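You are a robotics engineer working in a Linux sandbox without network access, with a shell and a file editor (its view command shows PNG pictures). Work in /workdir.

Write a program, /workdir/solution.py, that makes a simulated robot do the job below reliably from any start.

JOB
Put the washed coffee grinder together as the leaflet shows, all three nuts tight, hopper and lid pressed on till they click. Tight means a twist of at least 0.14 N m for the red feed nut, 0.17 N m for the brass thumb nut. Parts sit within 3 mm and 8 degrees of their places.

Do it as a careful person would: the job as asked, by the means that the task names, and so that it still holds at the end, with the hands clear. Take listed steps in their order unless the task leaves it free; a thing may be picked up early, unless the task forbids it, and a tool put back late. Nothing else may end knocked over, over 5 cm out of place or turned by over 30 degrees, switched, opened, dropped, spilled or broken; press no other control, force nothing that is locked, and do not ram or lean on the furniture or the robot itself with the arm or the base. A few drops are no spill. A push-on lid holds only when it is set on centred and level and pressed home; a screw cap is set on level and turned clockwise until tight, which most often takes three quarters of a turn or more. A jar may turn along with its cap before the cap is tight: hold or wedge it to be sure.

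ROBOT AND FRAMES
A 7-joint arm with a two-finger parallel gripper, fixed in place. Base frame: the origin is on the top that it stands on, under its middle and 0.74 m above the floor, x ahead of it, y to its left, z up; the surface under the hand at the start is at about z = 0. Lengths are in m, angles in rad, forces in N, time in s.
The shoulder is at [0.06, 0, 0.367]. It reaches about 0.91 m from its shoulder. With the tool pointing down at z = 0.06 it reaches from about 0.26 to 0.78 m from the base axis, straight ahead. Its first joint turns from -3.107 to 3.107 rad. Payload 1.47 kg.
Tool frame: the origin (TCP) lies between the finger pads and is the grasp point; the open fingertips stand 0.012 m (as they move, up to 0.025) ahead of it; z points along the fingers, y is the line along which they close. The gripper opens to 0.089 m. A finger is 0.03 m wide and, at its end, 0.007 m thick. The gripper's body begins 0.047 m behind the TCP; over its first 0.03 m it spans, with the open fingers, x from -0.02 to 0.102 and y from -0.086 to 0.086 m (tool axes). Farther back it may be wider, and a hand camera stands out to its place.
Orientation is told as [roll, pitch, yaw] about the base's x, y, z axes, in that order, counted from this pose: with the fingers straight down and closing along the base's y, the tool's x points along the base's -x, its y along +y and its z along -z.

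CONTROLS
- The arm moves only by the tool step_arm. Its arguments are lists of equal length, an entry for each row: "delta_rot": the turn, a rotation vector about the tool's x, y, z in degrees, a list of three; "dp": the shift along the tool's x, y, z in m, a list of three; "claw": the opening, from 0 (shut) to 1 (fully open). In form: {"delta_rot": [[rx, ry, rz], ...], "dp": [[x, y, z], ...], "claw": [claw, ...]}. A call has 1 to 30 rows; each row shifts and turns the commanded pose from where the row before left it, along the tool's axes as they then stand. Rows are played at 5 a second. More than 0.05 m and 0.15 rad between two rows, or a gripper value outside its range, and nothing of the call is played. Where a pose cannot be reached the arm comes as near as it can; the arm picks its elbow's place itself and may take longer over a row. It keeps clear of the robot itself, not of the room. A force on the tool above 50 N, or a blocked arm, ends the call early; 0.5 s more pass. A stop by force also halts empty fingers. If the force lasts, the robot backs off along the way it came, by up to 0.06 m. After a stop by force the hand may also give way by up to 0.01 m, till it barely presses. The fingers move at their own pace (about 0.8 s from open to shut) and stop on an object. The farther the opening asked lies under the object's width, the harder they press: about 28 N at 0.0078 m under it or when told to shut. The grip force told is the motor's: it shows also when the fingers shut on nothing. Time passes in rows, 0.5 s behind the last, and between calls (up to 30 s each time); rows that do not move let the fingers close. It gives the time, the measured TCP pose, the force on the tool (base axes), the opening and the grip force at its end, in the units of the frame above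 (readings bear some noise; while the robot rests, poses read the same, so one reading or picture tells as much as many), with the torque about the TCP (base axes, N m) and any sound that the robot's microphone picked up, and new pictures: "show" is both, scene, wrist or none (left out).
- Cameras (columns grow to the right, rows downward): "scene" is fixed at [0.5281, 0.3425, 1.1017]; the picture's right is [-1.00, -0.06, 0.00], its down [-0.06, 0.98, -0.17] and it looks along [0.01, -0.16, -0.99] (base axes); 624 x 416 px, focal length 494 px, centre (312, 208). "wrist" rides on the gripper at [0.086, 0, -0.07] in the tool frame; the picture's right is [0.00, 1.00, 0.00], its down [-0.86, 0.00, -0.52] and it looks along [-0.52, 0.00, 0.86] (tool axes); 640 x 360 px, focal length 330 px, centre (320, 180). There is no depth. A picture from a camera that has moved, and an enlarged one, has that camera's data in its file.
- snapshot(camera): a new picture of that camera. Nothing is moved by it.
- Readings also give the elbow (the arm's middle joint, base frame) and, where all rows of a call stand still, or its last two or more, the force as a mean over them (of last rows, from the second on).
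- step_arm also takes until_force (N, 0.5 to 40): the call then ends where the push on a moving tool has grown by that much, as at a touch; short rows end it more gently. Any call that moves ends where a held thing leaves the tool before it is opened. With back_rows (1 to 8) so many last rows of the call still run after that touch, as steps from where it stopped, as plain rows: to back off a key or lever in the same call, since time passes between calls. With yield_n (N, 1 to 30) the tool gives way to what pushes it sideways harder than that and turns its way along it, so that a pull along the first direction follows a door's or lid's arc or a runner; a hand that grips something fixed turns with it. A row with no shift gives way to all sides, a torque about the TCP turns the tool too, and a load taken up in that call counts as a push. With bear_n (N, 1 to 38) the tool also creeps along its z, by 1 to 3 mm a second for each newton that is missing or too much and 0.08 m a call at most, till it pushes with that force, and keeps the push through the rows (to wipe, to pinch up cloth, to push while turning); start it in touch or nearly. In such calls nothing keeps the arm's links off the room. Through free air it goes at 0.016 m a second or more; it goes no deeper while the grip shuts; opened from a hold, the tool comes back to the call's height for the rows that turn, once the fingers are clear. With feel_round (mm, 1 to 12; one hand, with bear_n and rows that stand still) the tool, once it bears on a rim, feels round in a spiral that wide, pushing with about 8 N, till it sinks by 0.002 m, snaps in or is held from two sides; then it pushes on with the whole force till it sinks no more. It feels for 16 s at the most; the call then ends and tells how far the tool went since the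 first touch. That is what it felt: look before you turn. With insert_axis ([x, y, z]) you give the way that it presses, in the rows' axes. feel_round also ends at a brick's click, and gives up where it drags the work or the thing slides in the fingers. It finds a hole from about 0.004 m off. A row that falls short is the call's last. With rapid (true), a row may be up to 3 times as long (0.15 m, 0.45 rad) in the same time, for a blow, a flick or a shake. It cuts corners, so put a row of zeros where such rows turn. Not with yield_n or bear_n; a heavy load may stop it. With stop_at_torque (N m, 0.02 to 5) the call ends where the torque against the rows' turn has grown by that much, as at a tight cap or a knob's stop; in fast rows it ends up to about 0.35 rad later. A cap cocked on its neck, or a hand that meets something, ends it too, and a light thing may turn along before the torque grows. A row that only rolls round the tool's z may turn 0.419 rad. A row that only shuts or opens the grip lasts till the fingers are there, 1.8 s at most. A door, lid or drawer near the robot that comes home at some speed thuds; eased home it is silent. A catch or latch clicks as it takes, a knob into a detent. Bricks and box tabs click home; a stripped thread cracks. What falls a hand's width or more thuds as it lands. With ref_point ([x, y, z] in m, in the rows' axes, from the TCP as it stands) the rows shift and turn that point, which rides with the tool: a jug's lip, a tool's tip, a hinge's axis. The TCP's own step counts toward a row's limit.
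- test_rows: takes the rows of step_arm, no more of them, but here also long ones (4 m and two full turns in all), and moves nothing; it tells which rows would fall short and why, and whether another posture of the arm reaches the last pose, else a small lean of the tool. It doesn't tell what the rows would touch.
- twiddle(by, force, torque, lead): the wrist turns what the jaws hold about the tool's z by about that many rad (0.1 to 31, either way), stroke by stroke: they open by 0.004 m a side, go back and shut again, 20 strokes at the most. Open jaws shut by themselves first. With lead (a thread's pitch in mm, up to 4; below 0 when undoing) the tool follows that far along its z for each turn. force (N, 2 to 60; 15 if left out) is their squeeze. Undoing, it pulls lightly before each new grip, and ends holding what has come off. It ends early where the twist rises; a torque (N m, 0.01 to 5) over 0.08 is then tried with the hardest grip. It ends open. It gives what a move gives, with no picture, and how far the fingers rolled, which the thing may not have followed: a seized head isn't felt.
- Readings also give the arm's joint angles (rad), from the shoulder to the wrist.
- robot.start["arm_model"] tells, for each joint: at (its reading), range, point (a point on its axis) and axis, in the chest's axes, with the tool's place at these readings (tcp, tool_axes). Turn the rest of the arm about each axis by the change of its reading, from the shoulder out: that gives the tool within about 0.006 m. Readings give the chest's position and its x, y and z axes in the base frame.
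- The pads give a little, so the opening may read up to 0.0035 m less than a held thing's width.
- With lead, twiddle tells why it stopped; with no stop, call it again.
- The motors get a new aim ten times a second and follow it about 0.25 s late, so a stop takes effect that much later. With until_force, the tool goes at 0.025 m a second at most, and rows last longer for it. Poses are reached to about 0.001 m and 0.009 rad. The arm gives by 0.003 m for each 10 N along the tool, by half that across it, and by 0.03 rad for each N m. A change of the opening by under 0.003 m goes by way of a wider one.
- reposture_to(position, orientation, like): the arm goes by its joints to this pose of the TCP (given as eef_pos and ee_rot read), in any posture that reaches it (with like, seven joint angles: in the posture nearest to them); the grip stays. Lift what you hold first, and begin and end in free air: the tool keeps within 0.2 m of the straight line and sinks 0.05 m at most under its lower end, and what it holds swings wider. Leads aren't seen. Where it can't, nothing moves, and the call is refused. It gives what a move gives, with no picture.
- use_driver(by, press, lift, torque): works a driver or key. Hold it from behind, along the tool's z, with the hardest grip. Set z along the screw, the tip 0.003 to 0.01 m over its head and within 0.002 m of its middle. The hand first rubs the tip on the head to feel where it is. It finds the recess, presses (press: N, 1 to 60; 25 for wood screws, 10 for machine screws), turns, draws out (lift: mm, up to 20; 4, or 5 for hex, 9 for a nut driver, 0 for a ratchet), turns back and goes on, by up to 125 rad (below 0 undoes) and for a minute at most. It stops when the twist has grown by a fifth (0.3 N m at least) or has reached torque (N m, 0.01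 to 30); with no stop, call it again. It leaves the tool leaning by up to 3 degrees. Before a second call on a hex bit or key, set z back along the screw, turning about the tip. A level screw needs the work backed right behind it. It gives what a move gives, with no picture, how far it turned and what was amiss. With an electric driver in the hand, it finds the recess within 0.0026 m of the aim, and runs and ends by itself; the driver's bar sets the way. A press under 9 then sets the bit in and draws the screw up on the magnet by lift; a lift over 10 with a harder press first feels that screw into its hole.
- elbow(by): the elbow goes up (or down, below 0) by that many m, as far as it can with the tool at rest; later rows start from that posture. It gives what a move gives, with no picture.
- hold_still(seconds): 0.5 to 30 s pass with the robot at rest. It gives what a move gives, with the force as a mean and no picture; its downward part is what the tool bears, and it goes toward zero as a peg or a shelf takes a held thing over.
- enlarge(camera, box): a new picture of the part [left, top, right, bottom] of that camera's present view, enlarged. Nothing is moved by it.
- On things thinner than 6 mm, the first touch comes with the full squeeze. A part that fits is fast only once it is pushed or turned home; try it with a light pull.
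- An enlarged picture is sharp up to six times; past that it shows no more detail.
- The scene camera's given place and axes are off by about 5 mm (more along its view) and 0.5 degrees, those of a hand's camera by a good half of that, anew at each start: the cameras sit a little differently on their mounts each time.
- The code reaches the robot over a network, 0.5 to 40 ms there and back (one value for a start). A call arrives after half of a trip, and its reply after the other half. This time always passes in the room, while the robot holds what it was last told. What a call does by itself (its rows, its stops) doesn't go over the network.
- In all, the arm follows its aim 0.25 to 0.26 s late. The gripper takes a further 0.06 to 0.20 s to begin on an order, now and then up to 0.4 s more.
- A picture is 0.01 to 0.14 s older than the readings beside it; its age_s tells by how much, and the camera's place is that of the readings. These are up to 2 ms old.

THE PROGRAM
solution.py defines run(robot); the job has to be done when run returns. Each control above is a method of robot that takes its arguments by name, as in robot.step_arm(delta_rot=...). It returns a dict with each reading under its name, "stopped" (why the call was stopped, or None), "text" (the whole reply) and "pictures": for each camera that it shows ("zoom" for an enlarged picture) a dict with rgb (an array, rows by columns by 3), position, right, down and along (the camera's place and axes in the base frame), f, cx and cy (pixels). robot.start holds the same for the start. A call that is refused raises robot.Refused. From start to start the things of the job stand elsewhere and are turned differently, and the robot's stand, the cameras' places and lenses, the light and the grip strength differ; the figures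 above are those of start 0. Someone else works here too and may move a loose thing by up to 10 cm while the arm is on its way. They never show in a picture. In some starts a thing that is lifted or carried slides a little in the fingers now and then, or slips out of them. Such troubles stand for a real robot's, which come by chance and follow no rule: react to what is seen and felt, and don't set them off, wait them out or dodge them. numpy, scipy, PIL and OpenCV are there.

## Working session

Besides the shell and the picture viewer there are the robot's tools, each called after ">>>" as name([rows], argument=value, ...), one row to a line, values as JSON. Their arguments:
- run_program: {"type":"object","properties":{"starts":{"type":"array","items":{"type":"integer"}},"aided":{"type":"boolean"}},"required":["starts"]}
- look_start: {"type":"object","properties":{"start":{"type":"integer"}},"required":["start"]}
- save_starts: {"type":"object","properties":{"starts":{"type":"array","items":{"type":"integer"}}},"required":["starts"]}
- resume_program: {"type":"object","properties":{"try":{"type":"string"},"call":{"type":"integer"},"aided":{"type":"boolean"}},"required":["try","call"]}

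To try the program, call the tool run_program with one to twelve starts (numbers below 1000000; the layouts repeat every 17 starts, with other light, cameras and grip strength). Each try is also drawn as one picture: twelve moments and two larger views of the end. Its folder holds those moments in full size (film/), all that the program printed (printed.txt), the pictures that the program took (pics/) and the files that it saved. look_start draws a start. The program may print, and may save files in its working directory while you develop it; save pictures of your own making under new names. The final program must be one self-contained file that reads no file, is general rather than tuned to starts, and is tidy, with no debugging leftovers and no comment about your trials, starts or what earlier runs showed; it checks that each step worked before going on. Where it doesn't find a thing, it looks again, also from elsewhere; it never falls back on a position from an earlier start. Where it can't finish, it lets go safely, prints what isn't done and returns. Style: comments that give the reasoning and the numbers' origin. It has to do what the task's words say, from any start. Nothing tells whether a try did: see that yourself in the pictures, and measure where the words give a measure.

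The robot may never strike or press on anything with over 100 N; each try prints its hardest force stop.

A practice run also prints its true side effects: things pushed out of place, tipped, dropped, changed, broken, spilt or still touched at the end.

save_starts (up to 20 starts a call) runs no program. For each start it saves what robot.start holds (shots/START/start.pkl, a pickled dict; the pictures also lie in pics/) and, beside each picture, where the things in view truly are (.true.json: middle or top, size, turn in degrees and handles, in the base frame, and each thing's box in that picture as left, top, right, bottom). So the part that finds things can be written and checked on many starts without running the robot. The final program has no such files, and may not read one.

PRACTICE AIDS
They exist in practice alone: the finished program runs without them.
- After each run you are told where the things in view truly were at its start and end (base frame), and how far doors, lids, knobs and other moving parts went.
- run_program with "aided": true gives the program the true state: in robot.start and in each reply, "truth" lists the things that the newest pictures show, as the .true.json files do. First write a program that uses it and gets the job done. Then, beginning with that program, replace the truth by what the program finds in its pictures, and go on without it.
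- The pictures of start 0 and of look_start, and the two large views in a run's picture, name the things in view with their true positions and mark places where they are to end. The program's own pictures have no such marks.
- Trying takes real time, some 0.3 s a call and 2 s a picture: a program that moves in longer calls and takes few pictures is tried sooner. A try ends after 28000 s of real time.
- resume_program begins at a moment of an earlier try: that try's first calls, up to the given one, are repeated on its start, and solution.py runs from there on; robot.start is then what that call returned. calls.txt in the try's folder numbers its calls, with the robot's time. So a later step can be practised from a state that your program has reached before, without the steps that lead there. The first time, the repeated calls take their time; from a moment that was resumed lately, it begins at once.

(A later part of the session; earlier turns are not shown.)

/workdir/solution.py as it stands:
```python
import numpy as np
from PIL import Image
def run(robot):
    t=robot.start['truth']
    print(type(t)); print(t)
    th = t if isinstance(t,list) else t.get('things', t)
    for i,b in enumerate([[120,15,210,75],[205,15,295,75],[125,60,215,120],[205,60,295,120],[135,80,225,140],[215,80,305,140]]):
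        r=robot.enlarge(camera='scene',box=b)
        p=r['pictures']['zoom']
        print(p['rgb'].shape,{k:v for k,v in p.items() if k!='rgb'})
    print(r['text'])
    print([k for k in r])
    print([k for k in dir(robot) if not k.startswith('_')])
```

View /tmp/a.png

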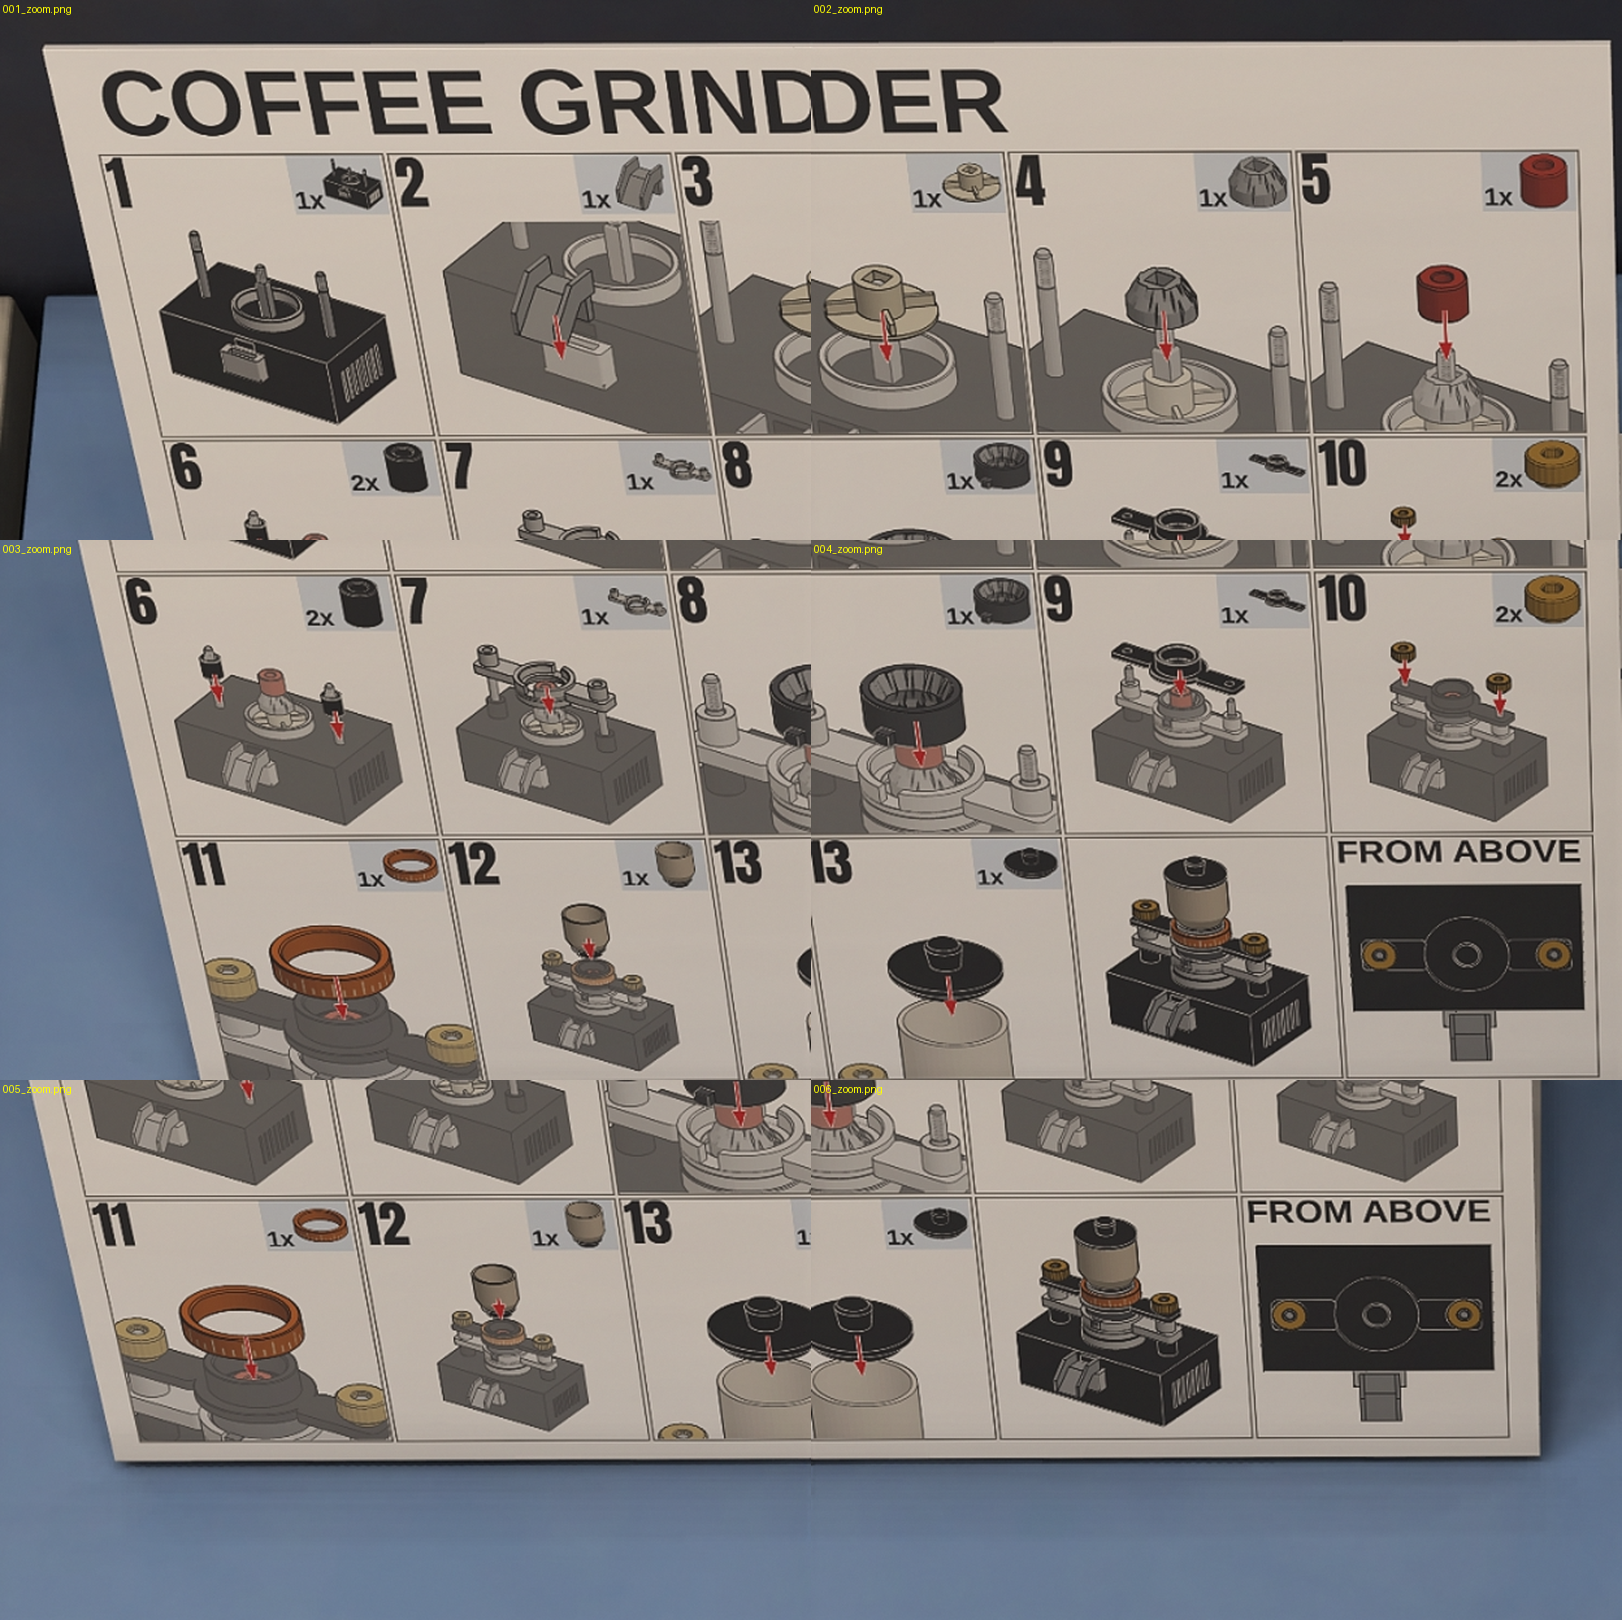

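View /workdir/runs/002_start9/film.png

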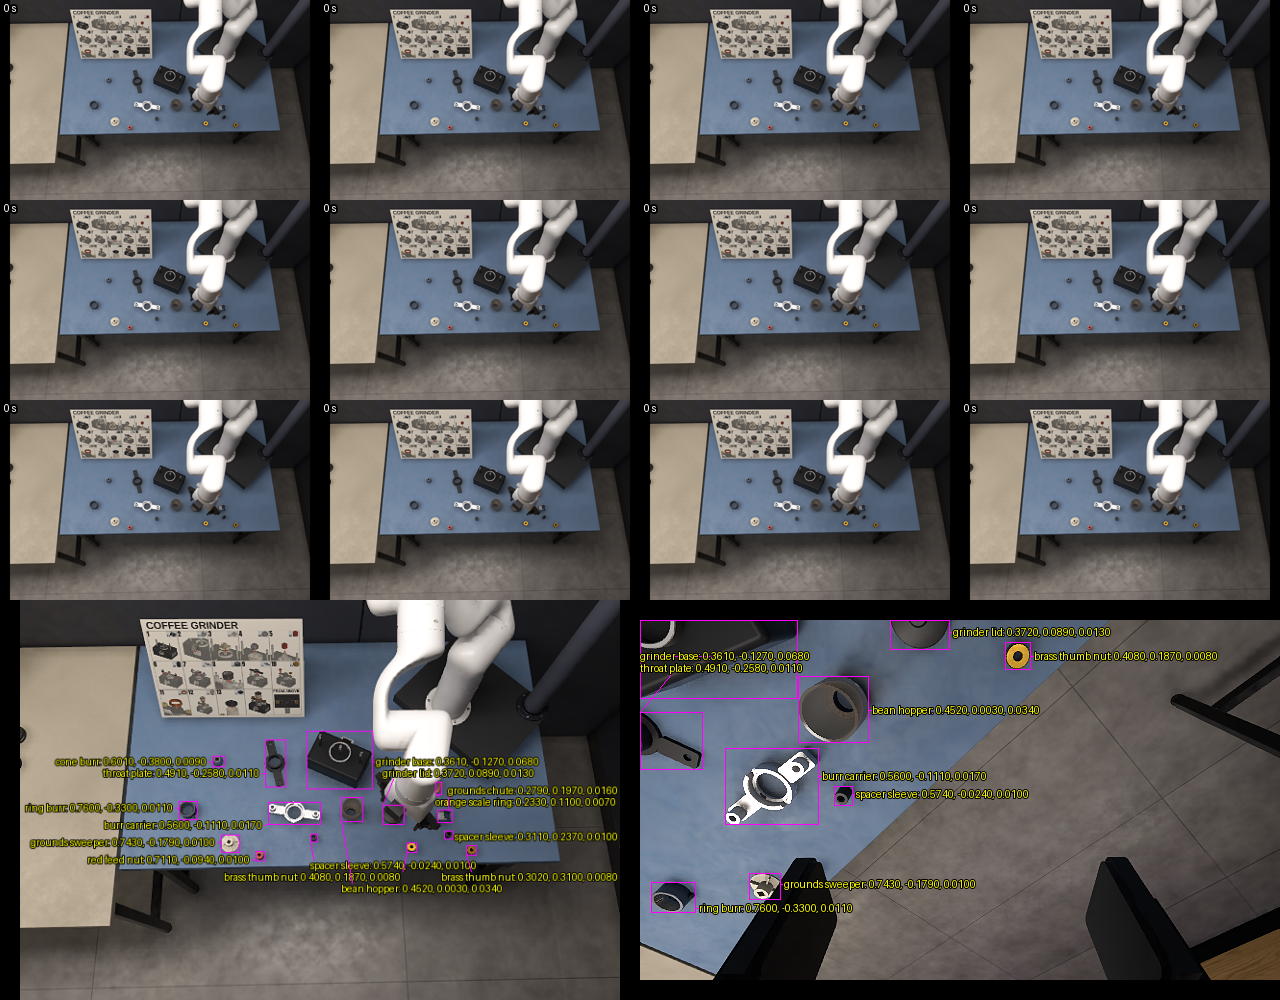

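```bash
cd /workdir; cat runs/002_start9/calls.txt; head -c 1500 runs/002_start9/printed.txt; ls runs; python3 -c "
import pickle,json
import numpy as np
for s in range(17):
    d=pickle.load(open(f'shots/{s}/start.pkl','rb'))
    w=d['pictures']['wrist']
    print(s,d['eef_pos'],d['ee_rot'],d['joint angles'],d['elbow'],d['chest position'],w['f'],w['cx'],w['cy'], d['width'])
"
```

```text
1 0.1 s enlarge
2 0.1 s enlarge
3 0.1 s enlarge
4 0.1 s enlarge
5 0.1 s enlarge
6 0.2 s enlarge
<class 'list'>
[{'name': 'grinder base', 'centre': [0.361, -0.127, 0.068], 'size': [0.16, 0.113, 0.136], 'yaw': -71.0, 'tilt': 0, 'foot_top_z': [0.0, 0.136]}, {'name': 'grounds sweeper', 'centre': [0.743, -0.179, 0.01], 'size': [0.049, 0.049, 0.02], 'yaw': -76.0, 'tilt': 0, 'foot_top_z': [0.0, 0.02]}, {'name': 'cone burr', 'centre': [0.601, -0.38, 0.009], 'size': [0.031, 0.031, 0.018], 'yaw': 44.0, 'tilt': 0, 'foot_top_z': [0.0, 0.018]}, {'name': 'spacer sleeve', 'centre': [0.574, -0.024, 0.01], 'size': [0.017, 0.017, 0.02], 'yaw': 91.0, 'tilt': 0, 'foot_top_z': [0.0, 0.02]}, {'name': 'spacer sleeve', 'centre': [0.311, 0.237, 0.01], 'size': [0.017, 0.017, 0.02], 'yaw': 179.0, 'tilt': 0, 'foot_top_z': [0.0, 0.02]}, {'name': 'burr carrier', 'centre': [0.56, -0.111, 0.017], 'size': [0.144, 0.057, 0.034], 'yaw': -55.0, 'tilt': 0, 'foot_top_z': [0.0, 0.034]}, {'name': 'ring burr', 'centre': [0.76, -0.33, 0.011], 'size': [0.045, 0.056, 0.022], 'yaw': -5.0, 'tilt': 0, 'foot_top_z': [0.0, 0.022]}, {'name': 'throat plate', 'centre': [0.491, -0.258, 0.011], 'size': [0.144, 0.057, 0.022], 'yaw': -122.0, 'tilt': 0, 'foot_top_z': [0.0, 0.022]}, {'name': 'orange scale ring', 'centre': [0.233, 0.11, 0.007], 'size': [0.055, 0.055, 0.013], 'yaw': 116.0, 'tilt': 0, 'foot_top_z': [0.0, 0.013]}, {'name': 'grounds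 chute', 'centre': [0.279, 0.197, 0.016], 'size': [0.028, 0.038, 0.032], 'yaw': -133.0, 'tilt': 0, 'foot_top_z': [0.0, 0.032]}, {'name': 'red feed nut', 'centre': [0.711, -0.094, 0.01], 002_start9
0 [0.4579, -0.0686, 0.3131] [0.0, 0.0, 0.001] [-1.71, -0.932, 1.206, 2.227, 0.859, 1.433, 2.274] [0.14, 0.2169, 0.5547] [-0.0001, -0.0, 0.3669] 329.9 320.0 180.0 0.089
1 [0.4888, -0.0433, 0.3739] [0.0, 0.0, 0.002] [1.438, -0.705, -1.199, 2.028, -0.653, 1.445, -2.705] [0.0863, -0.18, 0.6023] [-0.0001, 0.0, 0.3669] 329.9 320.0 180.0 0.0885
2 [0.4652, -0.2224, 0.3343] [0.0, 0.0, 0.002] [-0.527, -0.028, 0.024, 2.053, 0.0, 1.119, 2.639] [0.0972, -0.0233, 0.6623] [-0.0001, -0.0002, 0.367] 329.9 320.0 180.0 0.0887
3 [0.4621, -0.0276, 0.3034] [0.0, 0.0, 0.002] [1.478, 1.054, -1.927, 2.234, 0.956, 1.506, 2.311] [0.1325, 0.2418, 0.5267] [-0.0001, -0.0001, 0.3671] 329.9 320.0 180.0 0.0889
4 [0.3871, -0.2622, 0.3497] [0.0, 0.0, 0.002] [-0.801, -0.183, 0.117, 2.171, 0.023, 1.152, 2.447] [0.062, 0.0049, 0.6638] [0.0001, 0.0001, 0.367] 329.9 320.0 180.0 0.089
5 [0.4497, -0.156, 0.3189] [0.0, 0.0, 0.0] [-0.981, -0.185, 0.571, 2.232, 0.113, 1.068, 2.669] [0.0766, 0.0215, 0.6625] [0.0001, 0.0001, 0.367] 329.9 320.0 180.0 0.0889
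6 [0.3192, -0.3983, 0.316] [0.0, 0.0, 0.0] [-0.998, 0.03, 0.005, 2.039, 0.0, 1.073, 2.149] [0.0946, -0.0531, 0.6574] [0.0, -0.0002, 0.3671] 329.9 320.0 180.0 0.0887
7 [0.3915, -0.007, 0.3602] [0.0, 0.0, 0.001] [0.909, -0.709, -0.733, 2.384, -0.463, 1.349, -2.724] [-0.0127, -0.148, 0.6139] [0.0001, 0.0001, 0.3671] 329.9 320.0 180.0 0.0888
8 [0.4614, -0.0394, 0.3203] [0.0, 0.0, 0.002] [1.45, 1.037, -1.96, 2.204, 0.923, 1.534, 2.292] [0.1377, 0.2328, 0.5343] [-0.0, 0.0003, 0.367] 329.9 320.0 180.0 0.0887
9 [0.4446, 0.1291, 0.3105] [0.0, 0.0, 0.0] [1.641, -0.562, -1.161, 2.265, -0.557, 1.182, -2.365] [0.1138, -0.1354, 0.627] [0.0001, 0.0001, 0.367] 329.9 320.0 180.0 0.0887
10 [0.4318, 0.0907, 0.308] [0.0, 0.0, 0.0] [1.534, -0.702, -1.108, 2.334, -0.654, 1.244, -2.358] [0.1014, -0.1738, 0.6065] [0.0001, 0.0001, 0.367] 329.9 320.0 180.0 0.0887
11 [0.4161, -0.2258, 0.3653] [0.0, 0.0, 0.0] [-0.88, -0.192, 0.291, 2.128, 0.059, 1.199, 2.527] [0.0685, 0.0172, 0.6645] [0.0001, 0.0, 0.367] 329.9 320.0 180.0 0.0888
12 [0.4631, -0.0031, 0.3342] [0.0, 0.0, 0.002] [1.525, 1.056, -1.99, 2.175, 0.92, 1.583, 2.374] [0.1195, 0.2422, 0.5282] [-0.0002, 0.0, 0.3669] 329.9 320.0 180.0 0.0888
13 [0.135, -0.3377, 0.3001] [0.0, 0.0, 0.0] [-1.445, -0.393, 0.087, 2.506, 0.038, 1.028, 1.756] [0.0614, 0.0651, 0.6563] [0.0001, 0.0, 0.3672] 329.9 320.0 180.0 0.0888
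14 [0.418, 0.0049, 0.3751] [0.0, 0.0, 0.0] [1.347, -0.895, -0.949, 2.244, -0.689, 1.536, -2.482] [0.0558, -0.2142, 0.5735] [-0.0002, 0.0001, 0.3669] 329.9 320.0 180.0 0.0888
15 [0.3648, -0.2538, 0.3876] [0.0, 0.0, 0.0] [-0.803, -0.278, 0.096, 2.152, 0.028, 1.265, 2.423] [0.0429, 0.0249, 0.6617] [0.0001, 0.0001, 0.3669] 329.9 320.0 180.0 0.0887
16 [0.2585, 0.3825, 0.3852] [0.0, 0.0, 0.0] [0.976, -0.161, 0.108, 2.046, 0.017, 1.255, -2.065] [0.0608, 0.0084, 0.667] [0.0001, -0.0001, 0.3671] 329.9 320.0 180.0 0.0887
```

```bash
cd /workdir; python3 -c "
import pickle,json
import numpy as np
from scipy.spatial.transform import Rotation as Ro
np.set_printoptions(precision=4,suppress=True,linewidth=200)
R0=np.diag([-1.,1,-1])
for s in range(17):
    d=pickle.load(open(f'shots/{s}/start.pkl','rb'))
    w=d['pictures']['wrist']
    R=Ro.from_euler('xyz',d['ee_rot']).as_matrix()@R0
    am=d['arm_model']
    R2=np.array(am['tool_axes']).T
    print(s,R.T@(w['position']-np.array(d['eef_pos'])),R2.T@w['right'],R2.T@w['along'], np.array(am['tcp'])+[0,0,.367]-d['eef_pos'])
    t=json.load(open(f'shots/{s}/pics/000_scene.true.json'))['things']
    print('     ',[(x['name'],round(np.hypot(x['centre'][0]-.06,x['centre'][1]),3),x['centre'][:2]) for x in t if x['name']!='leaflet' and not .22<np.hypot(x['centre'][0]-.06,x['centre'][1])<.70])
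"
```

```text
0 [ 0.0859 -0.0004 -0.071 ] [-0.0005  1.      0.0005] [-0.5175 -0.0007  0.8556] [0.     0.0001 0.    ]
      [('ring burr', np.float64(0.782), [0.842, 0.0]), ('brass thumb nut', np.float64(0.204), [0.219, 0.128]), ('brass thumb nut', np.float64(0.151), [0.204, -0.045])]
1 [ 0.0865 -0.0003 -0.0713] [-0.0005  1.      0.0002] [-0.517  -0.0006  0.8559] [ 0.0002 -0.0004 -0.0001]
      [('ring burr', np.float64(0.782), [0.683, -0.473])]
2 [ 0.0858 -0.     -0.0711] [-0.0002  1.      0.    ] [-0.517  -0.0001  0.856 ] [-0.0001 -0.0001  0.0001]
      [('ring burr', np.float64(0.739), [0.676, -0.408]), ('throat plate', np.float64(0.781), [0.776, -0.311]), ('grinder lid', np.float64(0.215), [0.192, 0.17])]
3 [ 0.0866  0.0006 -0.0707] [ 0.0006  1.     -0.0009] [-0.5177  0.0011  0.8556] [ 0.0001  0.0001 -0.0001]
      [('ring burr', np.float64(0.815), [0.863, 0.14]), ('red feed nut', np.float64(0.789), [0.775, 0.334])]
4 [ 0.0865  0.0007 -0.0713] [-0.0001  1.      0.0016] [-0.5182 -0.0015  0.8553] [ 0.      0.     -0.0001]
      [('spacer sleeve', np.float64(0.126), [0.179, -0.041])]
5 [ 0.0866 -0.0005 -0.0709] [0.0006 1.     0.0013] [-0.5174 -0.0008  0.8557] [-0.0002 -0.0001 -0.0001]
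      [('grounds sweeper', np.float64(0.726), [0.716, -0.311]), ('ring burr', np.float64(0.767), [0.673, -0.461]), ('red feed nut', np.float64(0.811), [0.804, -0.324]), ('brass thumb nut', np.float64(0.203), [0.187, 0.159])]
6 [ 0.0867  0.0001 -0.0713] [ 0.0001  1.     -0.0004] [-0.5171  0.0005  0.8559] [0.0003 0.0002 0.    ]
      [('burr carrier', np.float64(0.765), [0.243, -0.743]), ('throat plate', np.float64(0.764), [0.142, -0.76]), ('red feed nut', np.float64(0.798), [0.343, -0.746]), ('brass thumb nut', np.float64(0.205), [0.258, 0.052])]
7 [ 0.0859  0.0002 -0.0712] [0.0002 1.     0.0018] [-0.5181 -0.0015  0.8553] [ 0.     -0.0002  0.    ]
      [('cone burr', np.float64(0.766), [0.601, -0.542]), ('ring burr', np.float64(0.815), [0.582, -0.626])]
8 [ 0.0868  0.0008 -0.0716] [0.0001 1.     0.0002] [-0.5181 -0.0001  0.8553] [-0.0001  0.      0.    ]
      [('grounds sweeper', np.float64(0.712), [0.744, -0.197]), ('spacer sleeve', np.float64(0.192), [0.245, -0.053]), ('ring burr', np.float64(0.799), [0.812, -0.271])]
9 [ 0.087  -0.0004 -0.0714] [ 0.0002  1.     -0.0007] [-0.5165  0.0008  0.8564] [ 0.     -0.0002  0.    ]
      [('grounds sweeper', np.float64(0.706), [0.743, -0.179]), ('ring burr', np.float64(0.774), [0.76, -0.33]), ('orange scale ring', np.float64(0.205), [0.233, 0.11])]
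10 [ 0.0858 -0.0002 -0.071 ] [ 0.0007  1.     -0.001 ] [-0.5179  0.0012  0.8555] [ 0.     -0.0003  0.    ]
      [('ring burr', np.float64(0.833), [0.723, -0.504]), ('grounds chute', np.float64(0.211), [0.264, 0.052]), ('red feed nut', np.float64(0.758), [0.563, -0.567]), ('brass thumb nut', np.float64(0.194), [0.206, -0.127]), ('grinder lid', np.float64(0.215), [0.231, 0.13])]
11 [ 0.0868 -0.0003 -0.0703] [ 0.001   1.     -0.0003] [-0.5164  0.0008  0.8564] [-0.0003  0.     -0.0002]
      [('grounds sweeper', np.float64(0.832), [0.813, -0.355]), ('burr carrier', np.float64(0.787), [0.697, -0.463]), ('ring burr', np.float64(0.718), [0.725, -0.271]), ('grounds chute', np.float64(0.148), [0.182, -0.084])]
12 [ 0.0862 -0.0002 -0.0711] [-0.0008  1.      0.0005] [-0.5172 -0.0008  0.8559] [-0.0001 -0.0001  0.    ]
      [('cone burr', np.float64(0.703), [0.666, -0.356]), ('ring burr', np.float64(0.704), [0.716, -0.255]), ('orange scale ring', np.float64(0.136), [0.171, -0.078]), ('grinder lid', np.float64(0.199), [0.169, 0.167])]
13 [ 0.0868 -0.0006 -0.0711] [-0.0005  1.      0.0009] [-0.5174 -0.001   0.8558] [-0.0002 -0.0002  0.    ]
      [('burr carrier', np.float64(0.702), [0.682, -0.325]), ('ring burr', np.float64(0.829), [0.734, -0.482]), ('red feed nut', np.float64(0.829), [0.834, -0.297]), ('bean hopper', np.float64(0.192), [0.208, 0.123])]
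14 [ 0.0857 -0.0004 -0.0713] [-0.0007  1.     -0.0003] [-0.5177 -0.0001  0.8555] [-0.0001 -0.0003  0.    ]
      [('grounds sweeper', np.float64(0.737), [0.602, -0.5]), ('red feed nut', np.float64(0.801), [0.754, -0.4]), ('bean hopper', np.float64(0.182), [0.19, 0.127]), ('grinder lid', np.float64(0.217), [0.264, 0.075])]
15 [ 0.0867  0.     -0.071 ] [0.0011 1.     0.0017] [-0.5175 -0.0009  0.8556] [ 0.     -0.0001 -0.0001]
      [('cone burr', np.float64(0.749), [0.663, -0.444]), ('ring burr', np.float64(0.771), [0.629, -0.521]), ('brass thumb nut', np.float64(0.209), [0.263, -0.051]), ('grinder lid', np.float64(0.152), [0.212, 0.004])]
16 [ 0.0861 -0.0006 -0.0712] [0.0002 1.     0.0017] [-0.5172 -0.0014  0.8558] [0.0001 0.0001 0.0001]
      [('spacer sleeve', np.float64(0.745), [0.756, 0.265]), ('ring burr', np.float64(0.82), [0.859, 0.185]), ('grinder lid', np.float64(0.165), [0.198, 0.091])]
```

```bash
cd /workdir; mkdir -p dev; cat > dev/base0.py <<'EOF'
import numpy as np, pickle, json
from scipy.spatial.transform import Rotation as Ro
np.set_printoptions(precision=4,suppress=True,linewidth=200)
R0=np.diag([-1.,1,-1])
def RR(yaw,pitch=0,roll=0): return Ro.from_euler('xyz',[roll,pitch,yaw]).as_matrix()@R0
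class Arm:
    def __init__(s,robot):
        s.r=robot; s.take(robot.start); s.cp,s.cR=s.p.copy(),s.R.copy(); s.claw=1.0; s.log=[]
    def take(s,r):
        s.last=r
        s.p=np.array(r['eef_pos']); s.R=Ro.from_euler('xyz',r['ee_rot']).as_matrix()@R0
        s.q=np.array(r['joint angles'])
    def rows(s,p,R,step=0.045,ang=0.14,n=None):
        d=np.asarray(p)-s.cp; rv=Ro.from_matrix(s.cR.T@R).as_rotvec()
        n=n or max(1,int(np.ceil(max(np.linalg.norm(d)/step,np.linalg.norm(rv)/ang))))
        dp=[];dr=[];Rk=s.cR
        for i in range(n):
            dp.append((Rk.T@d/n).tolist()); dr.append(np.degrees(rv/n).tolist()); Rk=Rk@Ro.from_rotvec(rv/n).as_matrix()
        return dp,dr
    def go(s,p,R=None,claw=None,step=0.045,ang=0.14,n=None,rest=0,**kw):
        R=s.cR if R is None else R
        if claw is not None: s.claw=claw
        dp,dr=s.rows(p,R,step,ang,n)
        dp+= [[0,0,0]]*rest; dr+=[[0,0,0]]*rest
        for i in range(0,len(dp),30):
            r=s.r.step_arm(delta_rot=dr[i:i+30],dp=dp[i:i+30],claw=[s.claw]*len(dp[i:i+30]),**kw)
            s.take(r)
            if r['stopped']: print('STOP',r['stopped']); break
        s.cp,s.cR=np.array(p,float),R
        return r
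    def err(s):
        return 'err mm %s rot mrad %s q %s'%(((s.p-s.cp)*1e3).round(1),(Ro.from_matrix(s.R@s.cR.T).as_rotvec()*1e3).round(1),s.q)
EOF
cat dev/base0.py > solution.py; cat >> solution.py <<'EOF'
def run(robot):
    import os
    print(os.getcwd(), os.listdir('.'))
    a=Arm(robot)
    r=a.go([0.45,0.1,0.3],RR(0)); print(r['text']); print(a.err())
    for i in range(3):
        a.go(a.cp); print('zero',a.err(),a.last['time_s'])
    for d in ([0.001,0,0],[0,0.001,0],[0,0,0.001],[0.0003,0,0],[0.0003,0,0],[-.01,0,0],[.01,0,0],[0,-.01,0],[0,.01,0],[0,0,-.05],[0,0,.05]):
        a.go(a.cp+d); print(d,a.err(),a.last['time_s'])
        a.go(a.cp); print('   zero',a.err(),a.last['time_s'])
    for y in (0.5,1.5,0,-1.5,0):
        a.go(a.cp,RR(y)); print(y,a.err(),a.last['time_s'])
        a.go(a.cp); print('   zero',a.err(),a.last['time_s'])
    r=robot.hold_still(seconds=1); a.take(r); print(r['text'],a.err())
    for tgt,yaw,pit in (([0.842,0,0.011],0,0),([0.842,0,0.011],0,-.3),([0.842,0,0.011],0,-.5),([0.8,0,0.011],0,0),([0.78,0,0.011],0,0),([0.204,-.045,0.011],0,0),([0.204,-.045,0.011],3,0),([0.204,-.045,0.011],1.5,0)):
        dp,dr=a.rows(tgt,RR(0,pit)@Ro.from_rotvec([0,0,-yaw]).as_matrix())
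        r=robot.test_rows(delta_rot=dr,dp=dp,claw=[1]*len(dp)); print(tgt,yaw,pit,r['text'],[k for k in r])
    r=robot.snapshot(camera='wrist'); print(r['text'],[k for k in r])
EOF
```

```text
(no output)
```

>>> run_program(starts=[0], aided=true)

```text
start 0: the program ran to its end; ended at 36 s after 46 calls; force stops 0; side effects: none; picture: runs/003_start0/film.png
truly, at the start (base frame, m): grinder base middle [0.371, 0.076, 0.068], turned 91.0 degrees; grounds sweeper middle [0.544, 0.2, 0.01], turned 5.0 degrees; cone burr middle [0.615, 0.178, 0.009], turned -43.0 degrees; spacer sleeve middle [0.458, 0.223, 0.01], turned -65.0 degrees; spacer sleeve middle [0.366, 0.218, 0.01], turned -15.0 degrees; burr carrier middle [0.507, 0.041, 0.017], turned 107.0 degrees; ring burr middle [0.842, 0.0, 0.011], turned 112.0 degrees; throat plate middle [0.681, 0.007, 0.011], turned 109.0 degrees; orange scale ring middle [0.444, -0.115, 0.007], turned -146.0 degrees; grounds chute middle [0.409, -0.041, 0.016], turned 111.0 degrees; red feed nut middle [0.691, 0.17, 0.01], turned 111.0 degrees; brass thumb nut middle [0.219, 0.128, 0.008], turned -148.0 degrees; brass thumb nut middle [0.204, -0.045, 0.008], turned 1.0 degrees; bean hopper middle [0.203, 0.299, 0.034], turned -81.0 degrees; grinder lid middle [0.294, 0.217, 0.013], turned -6.0 degrees; leaflet middle [0.733, -0.214, 0.133], turned -176.0 degrees
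truly, at the end (base frame, m): grinder base middle [0.371, 0.076, 0.068], turned 91.0 degrees; grounds sweeper middle [0.544, 0.2, 0.01], turned 5.0 degrees; cone burr middle [0.615, 0.178, 0.009], turned -43.0 degrees; spacer sleeve middle [0.458, 0.223, 0.01], turned -65.0 degrees; spacer sleeve middle [0.366, 0.218, 0.01], turned -15.0 degrees; burr carrier middle [0.507, 0.041, 0.017], turned 107.0 degrees; ring burr middle [0.842, 0.0, 0.011], turned 112.0 degrees; throat plate middle [0.681, 0.007, 0.011], turned 109.0 degrees; red feed nut middle [0.691, 0.17, 0.01], turned 111.0 degrees; brass thumb nut middle [0.219, 0.128, 0.008], turned -148.0 degrees; bean hopper middle [0.203, 0.299, 0.034], turned -81.0 degrees; grinder lid middle [0.294, 0.217, 0.013], turned -6.0 degrees
q [-1.363 -1.096  1.216  2.232  0.99   1.531  2.611] 28.5
-1.5 err mm [ 0.2  0.2 -0.8] rot mrad [ -4.6  -2.3 791. ] q [-1.936 -2.012  0.754  2.171  1.539  2.468  3.065] 30.3
   zero err mm [ 0.2  0.4 -0.6] rot mrad [  1.8  -3.7 793. ] q [-1.936 -2.007  0.756  2.169  1.539  2.47   3.061] 31.0
0 err mm [-0.3  0.9  0.2] rot mrad [  0.   0. 790.] q [-1.618 -1.62   1.047  2.185  1.29   2.021  1.637] 33.8
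   zero err mm [-0.2  0.9  0.1] rot mrad [  0.   0. 792.] q [-1.618 -1.618  1.047  2.185  1.29   2.021  1.635] 34.5
time_s: 36.0
eef_pos: [0.4514, 0.1019, 0.3011]
ee_rot: [0.0, 0.0, 0.792]
force: [0.5, 0.1, 0.0]
mean force: [-0.06, 0.12, -0.03]
wrist_torque: [0.01, -0.02, 0.0]
width: 0.089
gripper_force: 0.0
joint angles: [-1.618, -1.62, 1.047, 2.185, 1.29, 2.021, 1.635]
elbow: [0.1199, 0.2904, 0.3811]
chest position: [-0.0001, -0.0, 0.3669]
chest axes: [[1.0, 0.0, 0.0], [0.0, 1.0, 0.0], [0.0, 0.0, 1.0]] err mm [-0.2  0.9  0.1] rot mrad [  0.   0. 792.] q [-1.618 -1.62   1.047  2.185  1.29   2.021  1.635]
[0.842, 0, 0.011] 0 0 would fall short: row 10, 11, 12 (row 10: the arm is stretched; short by 0.013 m and 0.0 rad; no clear posture reaches the last pose from here) ['stopped', 'text', 'would fall short', 'truth', 'pictures']
[0.842, 0, 0.011] 0 -0.3 would fall short: row 12 (row 12: the arm is stretched; short by 0.032 m and 0.017 rad; no clear posture reaches the last pose from here) ['stopped', 'text', 'would fall short', 'truth', 'pictures']
[0.842, 0, 0.011] 0 -0.5 every row is in reach ['stopped', 'text', 'every row is in reach', 'truth', 'pictures']
[0.8, 0, 0.011] 0 0 would fall short: row 10, 11 (row 10: the arm is stretched; short by 0.012 m and 0.0 rad; no clear posture reaches the last pose from here) ['stopped', 'text', 'would fall short', 'truth', 'pictures']
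[0.78, 0, 0.011] 0 0 would fall short: row 10 (row 10: the arm is stretched; short by 0.032 m and 0.0 rad; no clear posture reaches the last pose from here; it does with the tool turned by [0.367, -0.367, 0.0] rad about the base axes) ['stopped', 'text', 'would fall short', 'truth', 'pictures']
[0.204, -0.045, 0.011] 0 0 every row is in reach ['stopped', 'text', 'every row is in reach', 'truth', 'pictures']
[0.204, -0.045, 0.011] 3 0 every row is in reach ['stopped', 'text', 'every row is in reach', 'truth', 'pictures']
[0.204, -0.045, 0.011] 1.5 0 every row is in reach ['stopped', 'text', 'every row is in reach', 'truth', 'pictures']
taken ['stopped', 'text', 'taken', 'truth', 'pictures']
```

```bash
cd /workdir; cat runs/003*/printed.txt
```

```text
/workdir/runs/003_start0 ['.link', 'solution.py', 'printed.txt', 'pics']
time_s: 1.4
eef_pos: [0.4503, 0.1012, 0.2989]
ee_rot: [-0.003, -0.002, 0.0]
force: [-0.3, -0.7, -0.2]
wrist_torque: [-0.01, 0.01, 0.01]
width: 0.089
gripper_force: 0.0
joint angles: [-1.36, -1.107, 1.216, 2.238, 0.993, 1.536, 2.611]
elbow: [0.0532, 0.259, 0.5129]
joints allow a turn about the tool's z of: [0.524, -6.283]
chest position: [-0.0001, -0.0, 0.3669]
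chest axes: [[1.0, 0.0001, 0.0], [-0.0001, 1.0, 0.0], [0.0, 0.0, 1.0]]
err mm [ 0.3  1.2 -1.1] rot mrad [-3. -2. -0.] q [-1.36  -1.107  1.216  2.238  0.993  1.536  2.611]
zero err mm [ 0.6  1.4 -1.1] rot mrad [0. 0. 2.] q [-1.361 -1.105  1.216  2.236  0.995  1.536  2.609] 2.1
zero err mm [ 0.6  1.4 -1.1] rot mrad [0. 0. 2.] q [-1.361 -1.105  1.216  2.236  0.993  1.536  2.609] 2.8
zero err mm [ 0.6  1.4 -1.1] rot mrad [0. 0. 2.] q [-1.361 -1.105  1.216  2.236  0.993  1.536  2.609] 3.6
[0.001, 0, 0] err mm [ 0.6  0.5 -1.3] rot mrad [0. 0. 2.] q [-1.367 -1.101  1.218  2.234  0.993  1.536  2.608] 4.3
   zero err mm [ 0.6  0.5 -1.2] rot mrad [0. 0. 2.] q [-1.367 -1.103  1.218  2.234  0.993  1.536  2.608] 5.0
[0, 0.001, 0] err mm [0.  0.9 0. ] rot mrad [0. 0. 0.] q [-1.365 -1.103  1.216  2.231  0.991  1.538  2.611] 5.8
   zero err mm [ 0.1  0.8 -0.1] rot mrad [0. 0. 2.] q [-1.365 -1.103  1.216  2.231  0.991  1.538  2.611] 6.5
[0, 0, 0.001] err mm [0.1 0.8 0.1] rot mrad [0. 0. 0.] q [-1.365 -1.101  1.213  2.231  0.99   1.539  2.611] 7.2
   zero err mm [0.2 0.8 0.1] rot mrad [0. 0. 2.] q [-1.365 -1.101  1.215  2.229  0.99   1.539  2.611] 8.0
[0.0003, 0, 0] err mm [-0.1  0.8  0.1] rot mrad [0. 0. 2.] q [-1.365 -1.101  1.215  2.229  0.99   1.539  2.611] 8.7
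   zero err mm [-0.1  0.8  0.1] rot mrad [0. 0. 2.] q [-1.365 -1.101  1.215  2.229  0.99   1.539  2.611] 9.4
[0.0003, 0, 0] err mm [-0.4  0.8  0.1] rot mrad [0. 0. 2.] q [-1.365 -1.101  1.215  2.229  0.99   1.539  2.611] 10.2
   zero err mm [-0.5  0.8  0.1] rot mrad [0. 0. 2.] q [-1.365 -1.101  1.215  2.229  0.99   1.539  2.611] 10.9
[-0.01, 0, 0] err mm [ 0.1  1.1 -0.1] rot mrad [ 0. -2.  0.] q [-1.33  -1.112  1.194  2.26   0.986  1.543  2.611] 11.6
   zero err mm [0.3 1.2 0. ] rot mrad [0. 0. 2.] q [-1.332 -1.112  1.194  2.258  0.986  1.543  2.611] 12.4
[0.01, 0, 0] err mm [-0.5  1.  -1.1] rot mrad [0. 0. 2.] q [-1.363 -1.098  1.218  2.231  0.99   1.536  2.613] 13.1
   zero err mm [-0.5  1.  -0.4] rot mrad [0. 0. 2.] q [-1.361 -1.098  1.215  2.231  0.988  1.536  2.613] 13.8
[0, -0.01, 0] err mm [-0.5  0.4  0.8] rot mrad [0. 0. 2.] q [-1.374 -1.089  1.21   2.239  0.979  1.529  2.592] 14.6
   zero err mm [-0.4  0.7  0.7] rot mrad [0. 0. 2.] q [-1.374 -1.089  1.21   2.239  0.979  1.529  2.592] 15.3
[0, 0.01, 0] err mm [ 0.2  0.4 -1.2] rot mrad [0. 0. 0.] q [-1.363 -1.093  1.22   2.231  0.986  1.531  2.615] 16.0
   zero err mm [ 0.3  0.3 -0.4] rot mrad [0. 0. 2.] q [-1.363 -1.093  1.218  2.231  0.986  1.532  2.615] 16.8
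[0, 0, -0.05] err mm [ 0.1  0.3 -0.7] rot mrad [0. 0. 0.] q [-1.37  -1.129  1.328  2.302  1.086  1.447  2.587] 17.7
   zero err mm [-0.1  0.3 -0.8] rot mrad [0. 0. 2.] q [-1.368 -1.129  1.328  2.304  1.086  1.445  2.587] 18.4
[0, 0, 0.05] err mm [-0.3  0.2 -0.4] rot mrad [ 0. -2.  0.] q [-1.358 -1.089  1.216  2.234  0.983  1.527  2.616] 19.4
   zero err mm [-0.3  0.4 -0.6] rot mrad [0. 0. 2.] q [-1.36  -1.089  1.218  2.232  0.983  1.527  2.616] 20.1
0.5 err mm [-0.8  0.9 -0.4] rot mrad [ 0.8  2.7 -1. ] q [-1.318 -0.993  1.229  2.241  0.92   1.454  2.164] 21.4
   zero err mm [-0.7  0.6 -0.4] rot mrad [ 0.8  2.7 -3. ] q [-1.318 -0.995  1.229  2.241  0.92   1.454  2.166] 22.2
1.5 err mm [0.1 0.  0. ] rot mrad [-0.1 -2.   3. ] q [-1.216 -0.787  1.232  2.264  0.768  1.297  1.276] 24.3
   zero err mm [-0.  0.  0.] rot mrad [-4.1 -0.7  1. ] q [-1.216 -0.791  1.232  2.264  0.766  1.297  1.278] 25.1
0 err mm [ 0.4 -0.3 -0.7] rot mrad [-0. -3. -2.] q [-1.363 -1.098  1.216  2.234  0.99   1.531  2.613] 27.8
   zero err mm [ 0.4 -0.1 -0.7] rot mrad [ 0. -3.  2.] q [-1.363 -1.096  1.216  2.232  0.99   1.531  2.611] 28.5
-1.5 err mm [ 0.2  0.2 -0.8] rot mrad [ -4.6  -2.3 791. ] q [-1.936 -2.012  0.754  2.171  1.539  2.468  3.065] 30.3
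   zero err mm [ 0.2  0.4 -0.6] rot mrad [  1.8  -3.7 793. ] q [-1.936 -2.007  0.756  2.169  1.539  2.47   3.061] 31.0
0 err mm [-0.3  0.9  0.2] rot mrad [  0.   0. 790.] q [-1.618 -1.62   1.047  2.185  1.29   2.021  1.637] 33.8
   zero err mm [-0.2  0.9  0.1] rot mrad [  0.   0. 792.] q [-1.618 -1.618  1.047  2.185  1.29   2.021  1.635] 34.5
time_s: 36.0
eef_pos: [0.4514, 0.1019, 0.3011]
ee_rot: [0.0, 0.0, 0.792]
force: [0.5, 0.1, 0.0]
mean force: [-0.06, 0.12, -0.03]
wrist_torque: [0.01, -0.02, 0.0]
width: 0.089
gripper_force: 0.0
joint angles: [-1.618, -1.62, 1.047, 2.185, 1.29, 2.021, 1.635]
elbow: [0.1199, 0.2904, 0.3811]
chest position: [-0.0001, -0.0, 0.3669]
chest axes: [[1.0, 0.0, 0.0], [0.0, 1.0, 0.0], [0.0, 0.0, 1.0]] err mm [-0.2  0.9  0.1] rot mrad [  0.   0. 792.] q [-1.618 -1.62   1.047  2.185  1.29   2.021  1.635]
[0.842, 0, 0.011] 0 0 would fall short: row 10, 11, 12 (row 10: the arm is stretched; short by 0.013 m and 0.0 rad; no clear posture reaches the last pose from here) ['stopped', 'text', 'would fall short', 'truth', 'pictures']
[0.842, 0, 0.011] 0 -0.3 would fall short: row 12 (row 12: the arm is stretched; short by 0.032 m and 0.017 rad; no clear posture reaches the last pose from here) ['stopped', 'text', 'would fall short', 'truth', 'pictures']
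[0.842, 0, 0.011] 0 -0.5 every row is in reach ['stopped', 'text', 'every row is in reach', 'truth', 'pictures']
[0.8, 0, 0.011] 0 0 would fall short: row 10, 11 (row 10: the arm is stretched; short by 0.012 m and 0.0 rad; no clear posture reaches the last pose from here) ['stopped', 'text', 'would fall short', 'truth', 'pictures']
[0.78, 0, 0.011] 0 0 would fall short: row 10 (row 10: the arm is stretched; short by 0.032 m and 0.0 rad; no clear posture reaches the last pose from here; it does with the tool turned by [0.367, -0.367, 0.0] rad about the base axes) ['stopped', 'text', 'would fall short', 'truth', 'pictures']
[0.204, -0.045, 0.011] 0 0 every row is in reach ['stopped', 'text', 'every row is in reach', 'truth', 'pictures']
[0.204, -0.045, 0.011] 3 0 every row is in reach ['stopped', 'text', 'every row is in reach', 'truth', 'pictures']
[0.204, -0.045, 0.011] 1.5 0 every row is in reach ['stopped', 'text', 'every row is in reach', 'truth', 'pictures']
taken ['stopped', 'text', 'taken', 'truth', 'pictures']
```

```bash
cd /workdir; cat >> dev/base0.py <<'EOF'
class Kin:
    def __init__(s,start):
        m=start['arm_model']; s.at=np.array(m['at']); s.rng=np.array(m['range']); s.pt=np.array(m['point'])+[0,0,0.367]; s.ax=np.array(m['axis'],float)
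        s.ax/=np.linalg.norm(s.ax,axis=1)[:,None]
        s.tcp=np.array(m['tcp'])+[0,0,.367]; s.Rt=np.array(m['tool_axes']).T
    def fk(s,q):
        R=np.eye(3);t=np.zeros(3);P=[];A=[]
        for i in range(7):
            P.append(R@s.pt[i]+t);A.append(R@s.ax[i])
            Ri=Ro.from_rotvec(s.ax[i]*(q[i]-s.at[i])).as_matrix()
            t=t+R@(s.pt[i]-Ri@s.pt[i]);R=R@Ri
        return R@s.tcp+t,R@s.Rt,np.array(P),np.array(A)
    def ik(s,p,R):
        az=np.arctan2(p[1],p[0]-.06); yaw=np.arctan2(-R[0,1],R[1,1])
        q=np.array([az,0.3,0,1.8,0,1.0,(az-yaw+2*np.pi)%(2*np.pi)-np.pi])
        free=[0,1,3,4,5,6]
        for it in range(100):
            pp,RRr,P,A=s.fk(q)
            e=np.r_[p-pp,0.3*Ro.from_matrix(R@RRr.T).as_rotvec()]
            if np.linalg.norm(e)<1e-4: break
            J=np.vstack([np.cross(A,pp-P).T,0.3*A.T])[:,free]
            dq=np.linalg.solve(J.T@J+1e-4*np.eye(6),J.T@e)
            q[free]+=dq*min(1,0.3/np.abs(dq).max())
            q[:6]=np.clip(q[:6],s.rng[:6,0],s.rng[:6,1])
        q[6]=(q[6]+np.pi)%(2*np.pi)-np.pi
        return q,np.linalg.norm(e)
CAMP=np.array([0.0862,0,-0.071]); CAMR=np.array([[0,1,0],[-.8555,0,-.5177],[-.5177,0,.8555]]).T
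def view_pose(target,dist,az,tilt):
    """camera at azimuth az from target, tilt from vertical"""
    R=Ro.from_rotvec([0,0,az+np.pi]).as_matrix()@Ro.from_rotvec([0,-(tilt-0.5442),0]).as_matrix()@R0
    c=np.array(target)-dist*(R@CAMR[:,2])
    return c-R@CAMP,R
def rpy(R): return Ro.from_matrix(R@R0.T).as_euler('xyz').tolist()
def proj(pic,P):
    d=np.asarray(P)-pic['position']; z=d@pic['along']
    return np.stack([pic['cx']+pic['f']*(d@pic['right'])/z,pic['cy']+pic['f']*(d@pic['down'])/z],-1)
def repost(a,k,p,R):
    q,e=k.ik(np.array(p),R)
    try:
        r=a.r.reposture_to(position=list(map(float,p)),orientation=rpy(R),like=q.tolist())
    except a.r.Refused as ex:
        print('REFUSED',ex,q,e); return False
    a.take(r); a.cp,a.cR=np.array(p,float),R
    print('repost',e.round(4),q,a.err(),r['time_s'],r['stopped'])
    return True
EOF
cat dev/base0.py > solution.py; cat >> solution.py <<'EOF'
def run(robot):
    a=Arm(robot); k=Kin(robot.start)
    T={}
    for t in robot.start['truth']:
        n=t['name'].replace(' ','_')
        T[n if n not in T else n+'2']=t
    out=[]
    repost(a,k,[0.45,0,0.33],RR(np.pi))
    def shot(name,c,size,dist,az,tilt):
        p,R=view_pose(c,dist,az,tilt)
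        if not repost(a,k,p,R): return
        robot.hold_still(seconds=0.5)
        w=robot.snapshot(camera='wrist')['pictures']['wrist']
        uv=proj(w,c); h=max(30,330*size/dist/2); 
        z=robot.enlarge(camera='wrist',box=[uv[0]-h*16/9,uv[1]-h,uv[0]+h*16/9,uv[1]+h])['pictures']['zoom']
        r=robot.hold_still(seconds=0.5)
        out.append(dict(name=name,w=w,z=z,p=r['eef_pos'],rot=r['ee_rot'],az=az,tilt=tilt))
    b=np.array(T['grinder_base']['centre']); b[2]=0.08
    for az,tilt in ((0,0.544),(1.57,0.544),(2.8,0.544),(-1.57,0.544),(0,0),(0,1.0)):
        shot('base',b,0.13,0.27,az,tilt)
    for n in ('grounds_sweeper','cone_burr','spacer_sleeve','red_feed_nut','burr_carrier','throat_plate','orange_scale_ring','grounds_chute','grinder_lid','bean_hopper','brass_thumb_nut'):
        c=np.array(T[n]['centre']); s=max(min(T[n]['size'][0],0.085),T[n]['size'][1],T[n]['size'][2])*1.3
        az0=np.arctan2(c[1],c[0]-.06)
        shot(n,c,s,0.31,az0+0.3,0.0)
        shot(n,c,s,0.33,az0+1.2,0.544)
    pickle.dump(out,open('shots.pkl','wb'))
EOF
```

```text
(no output)
```

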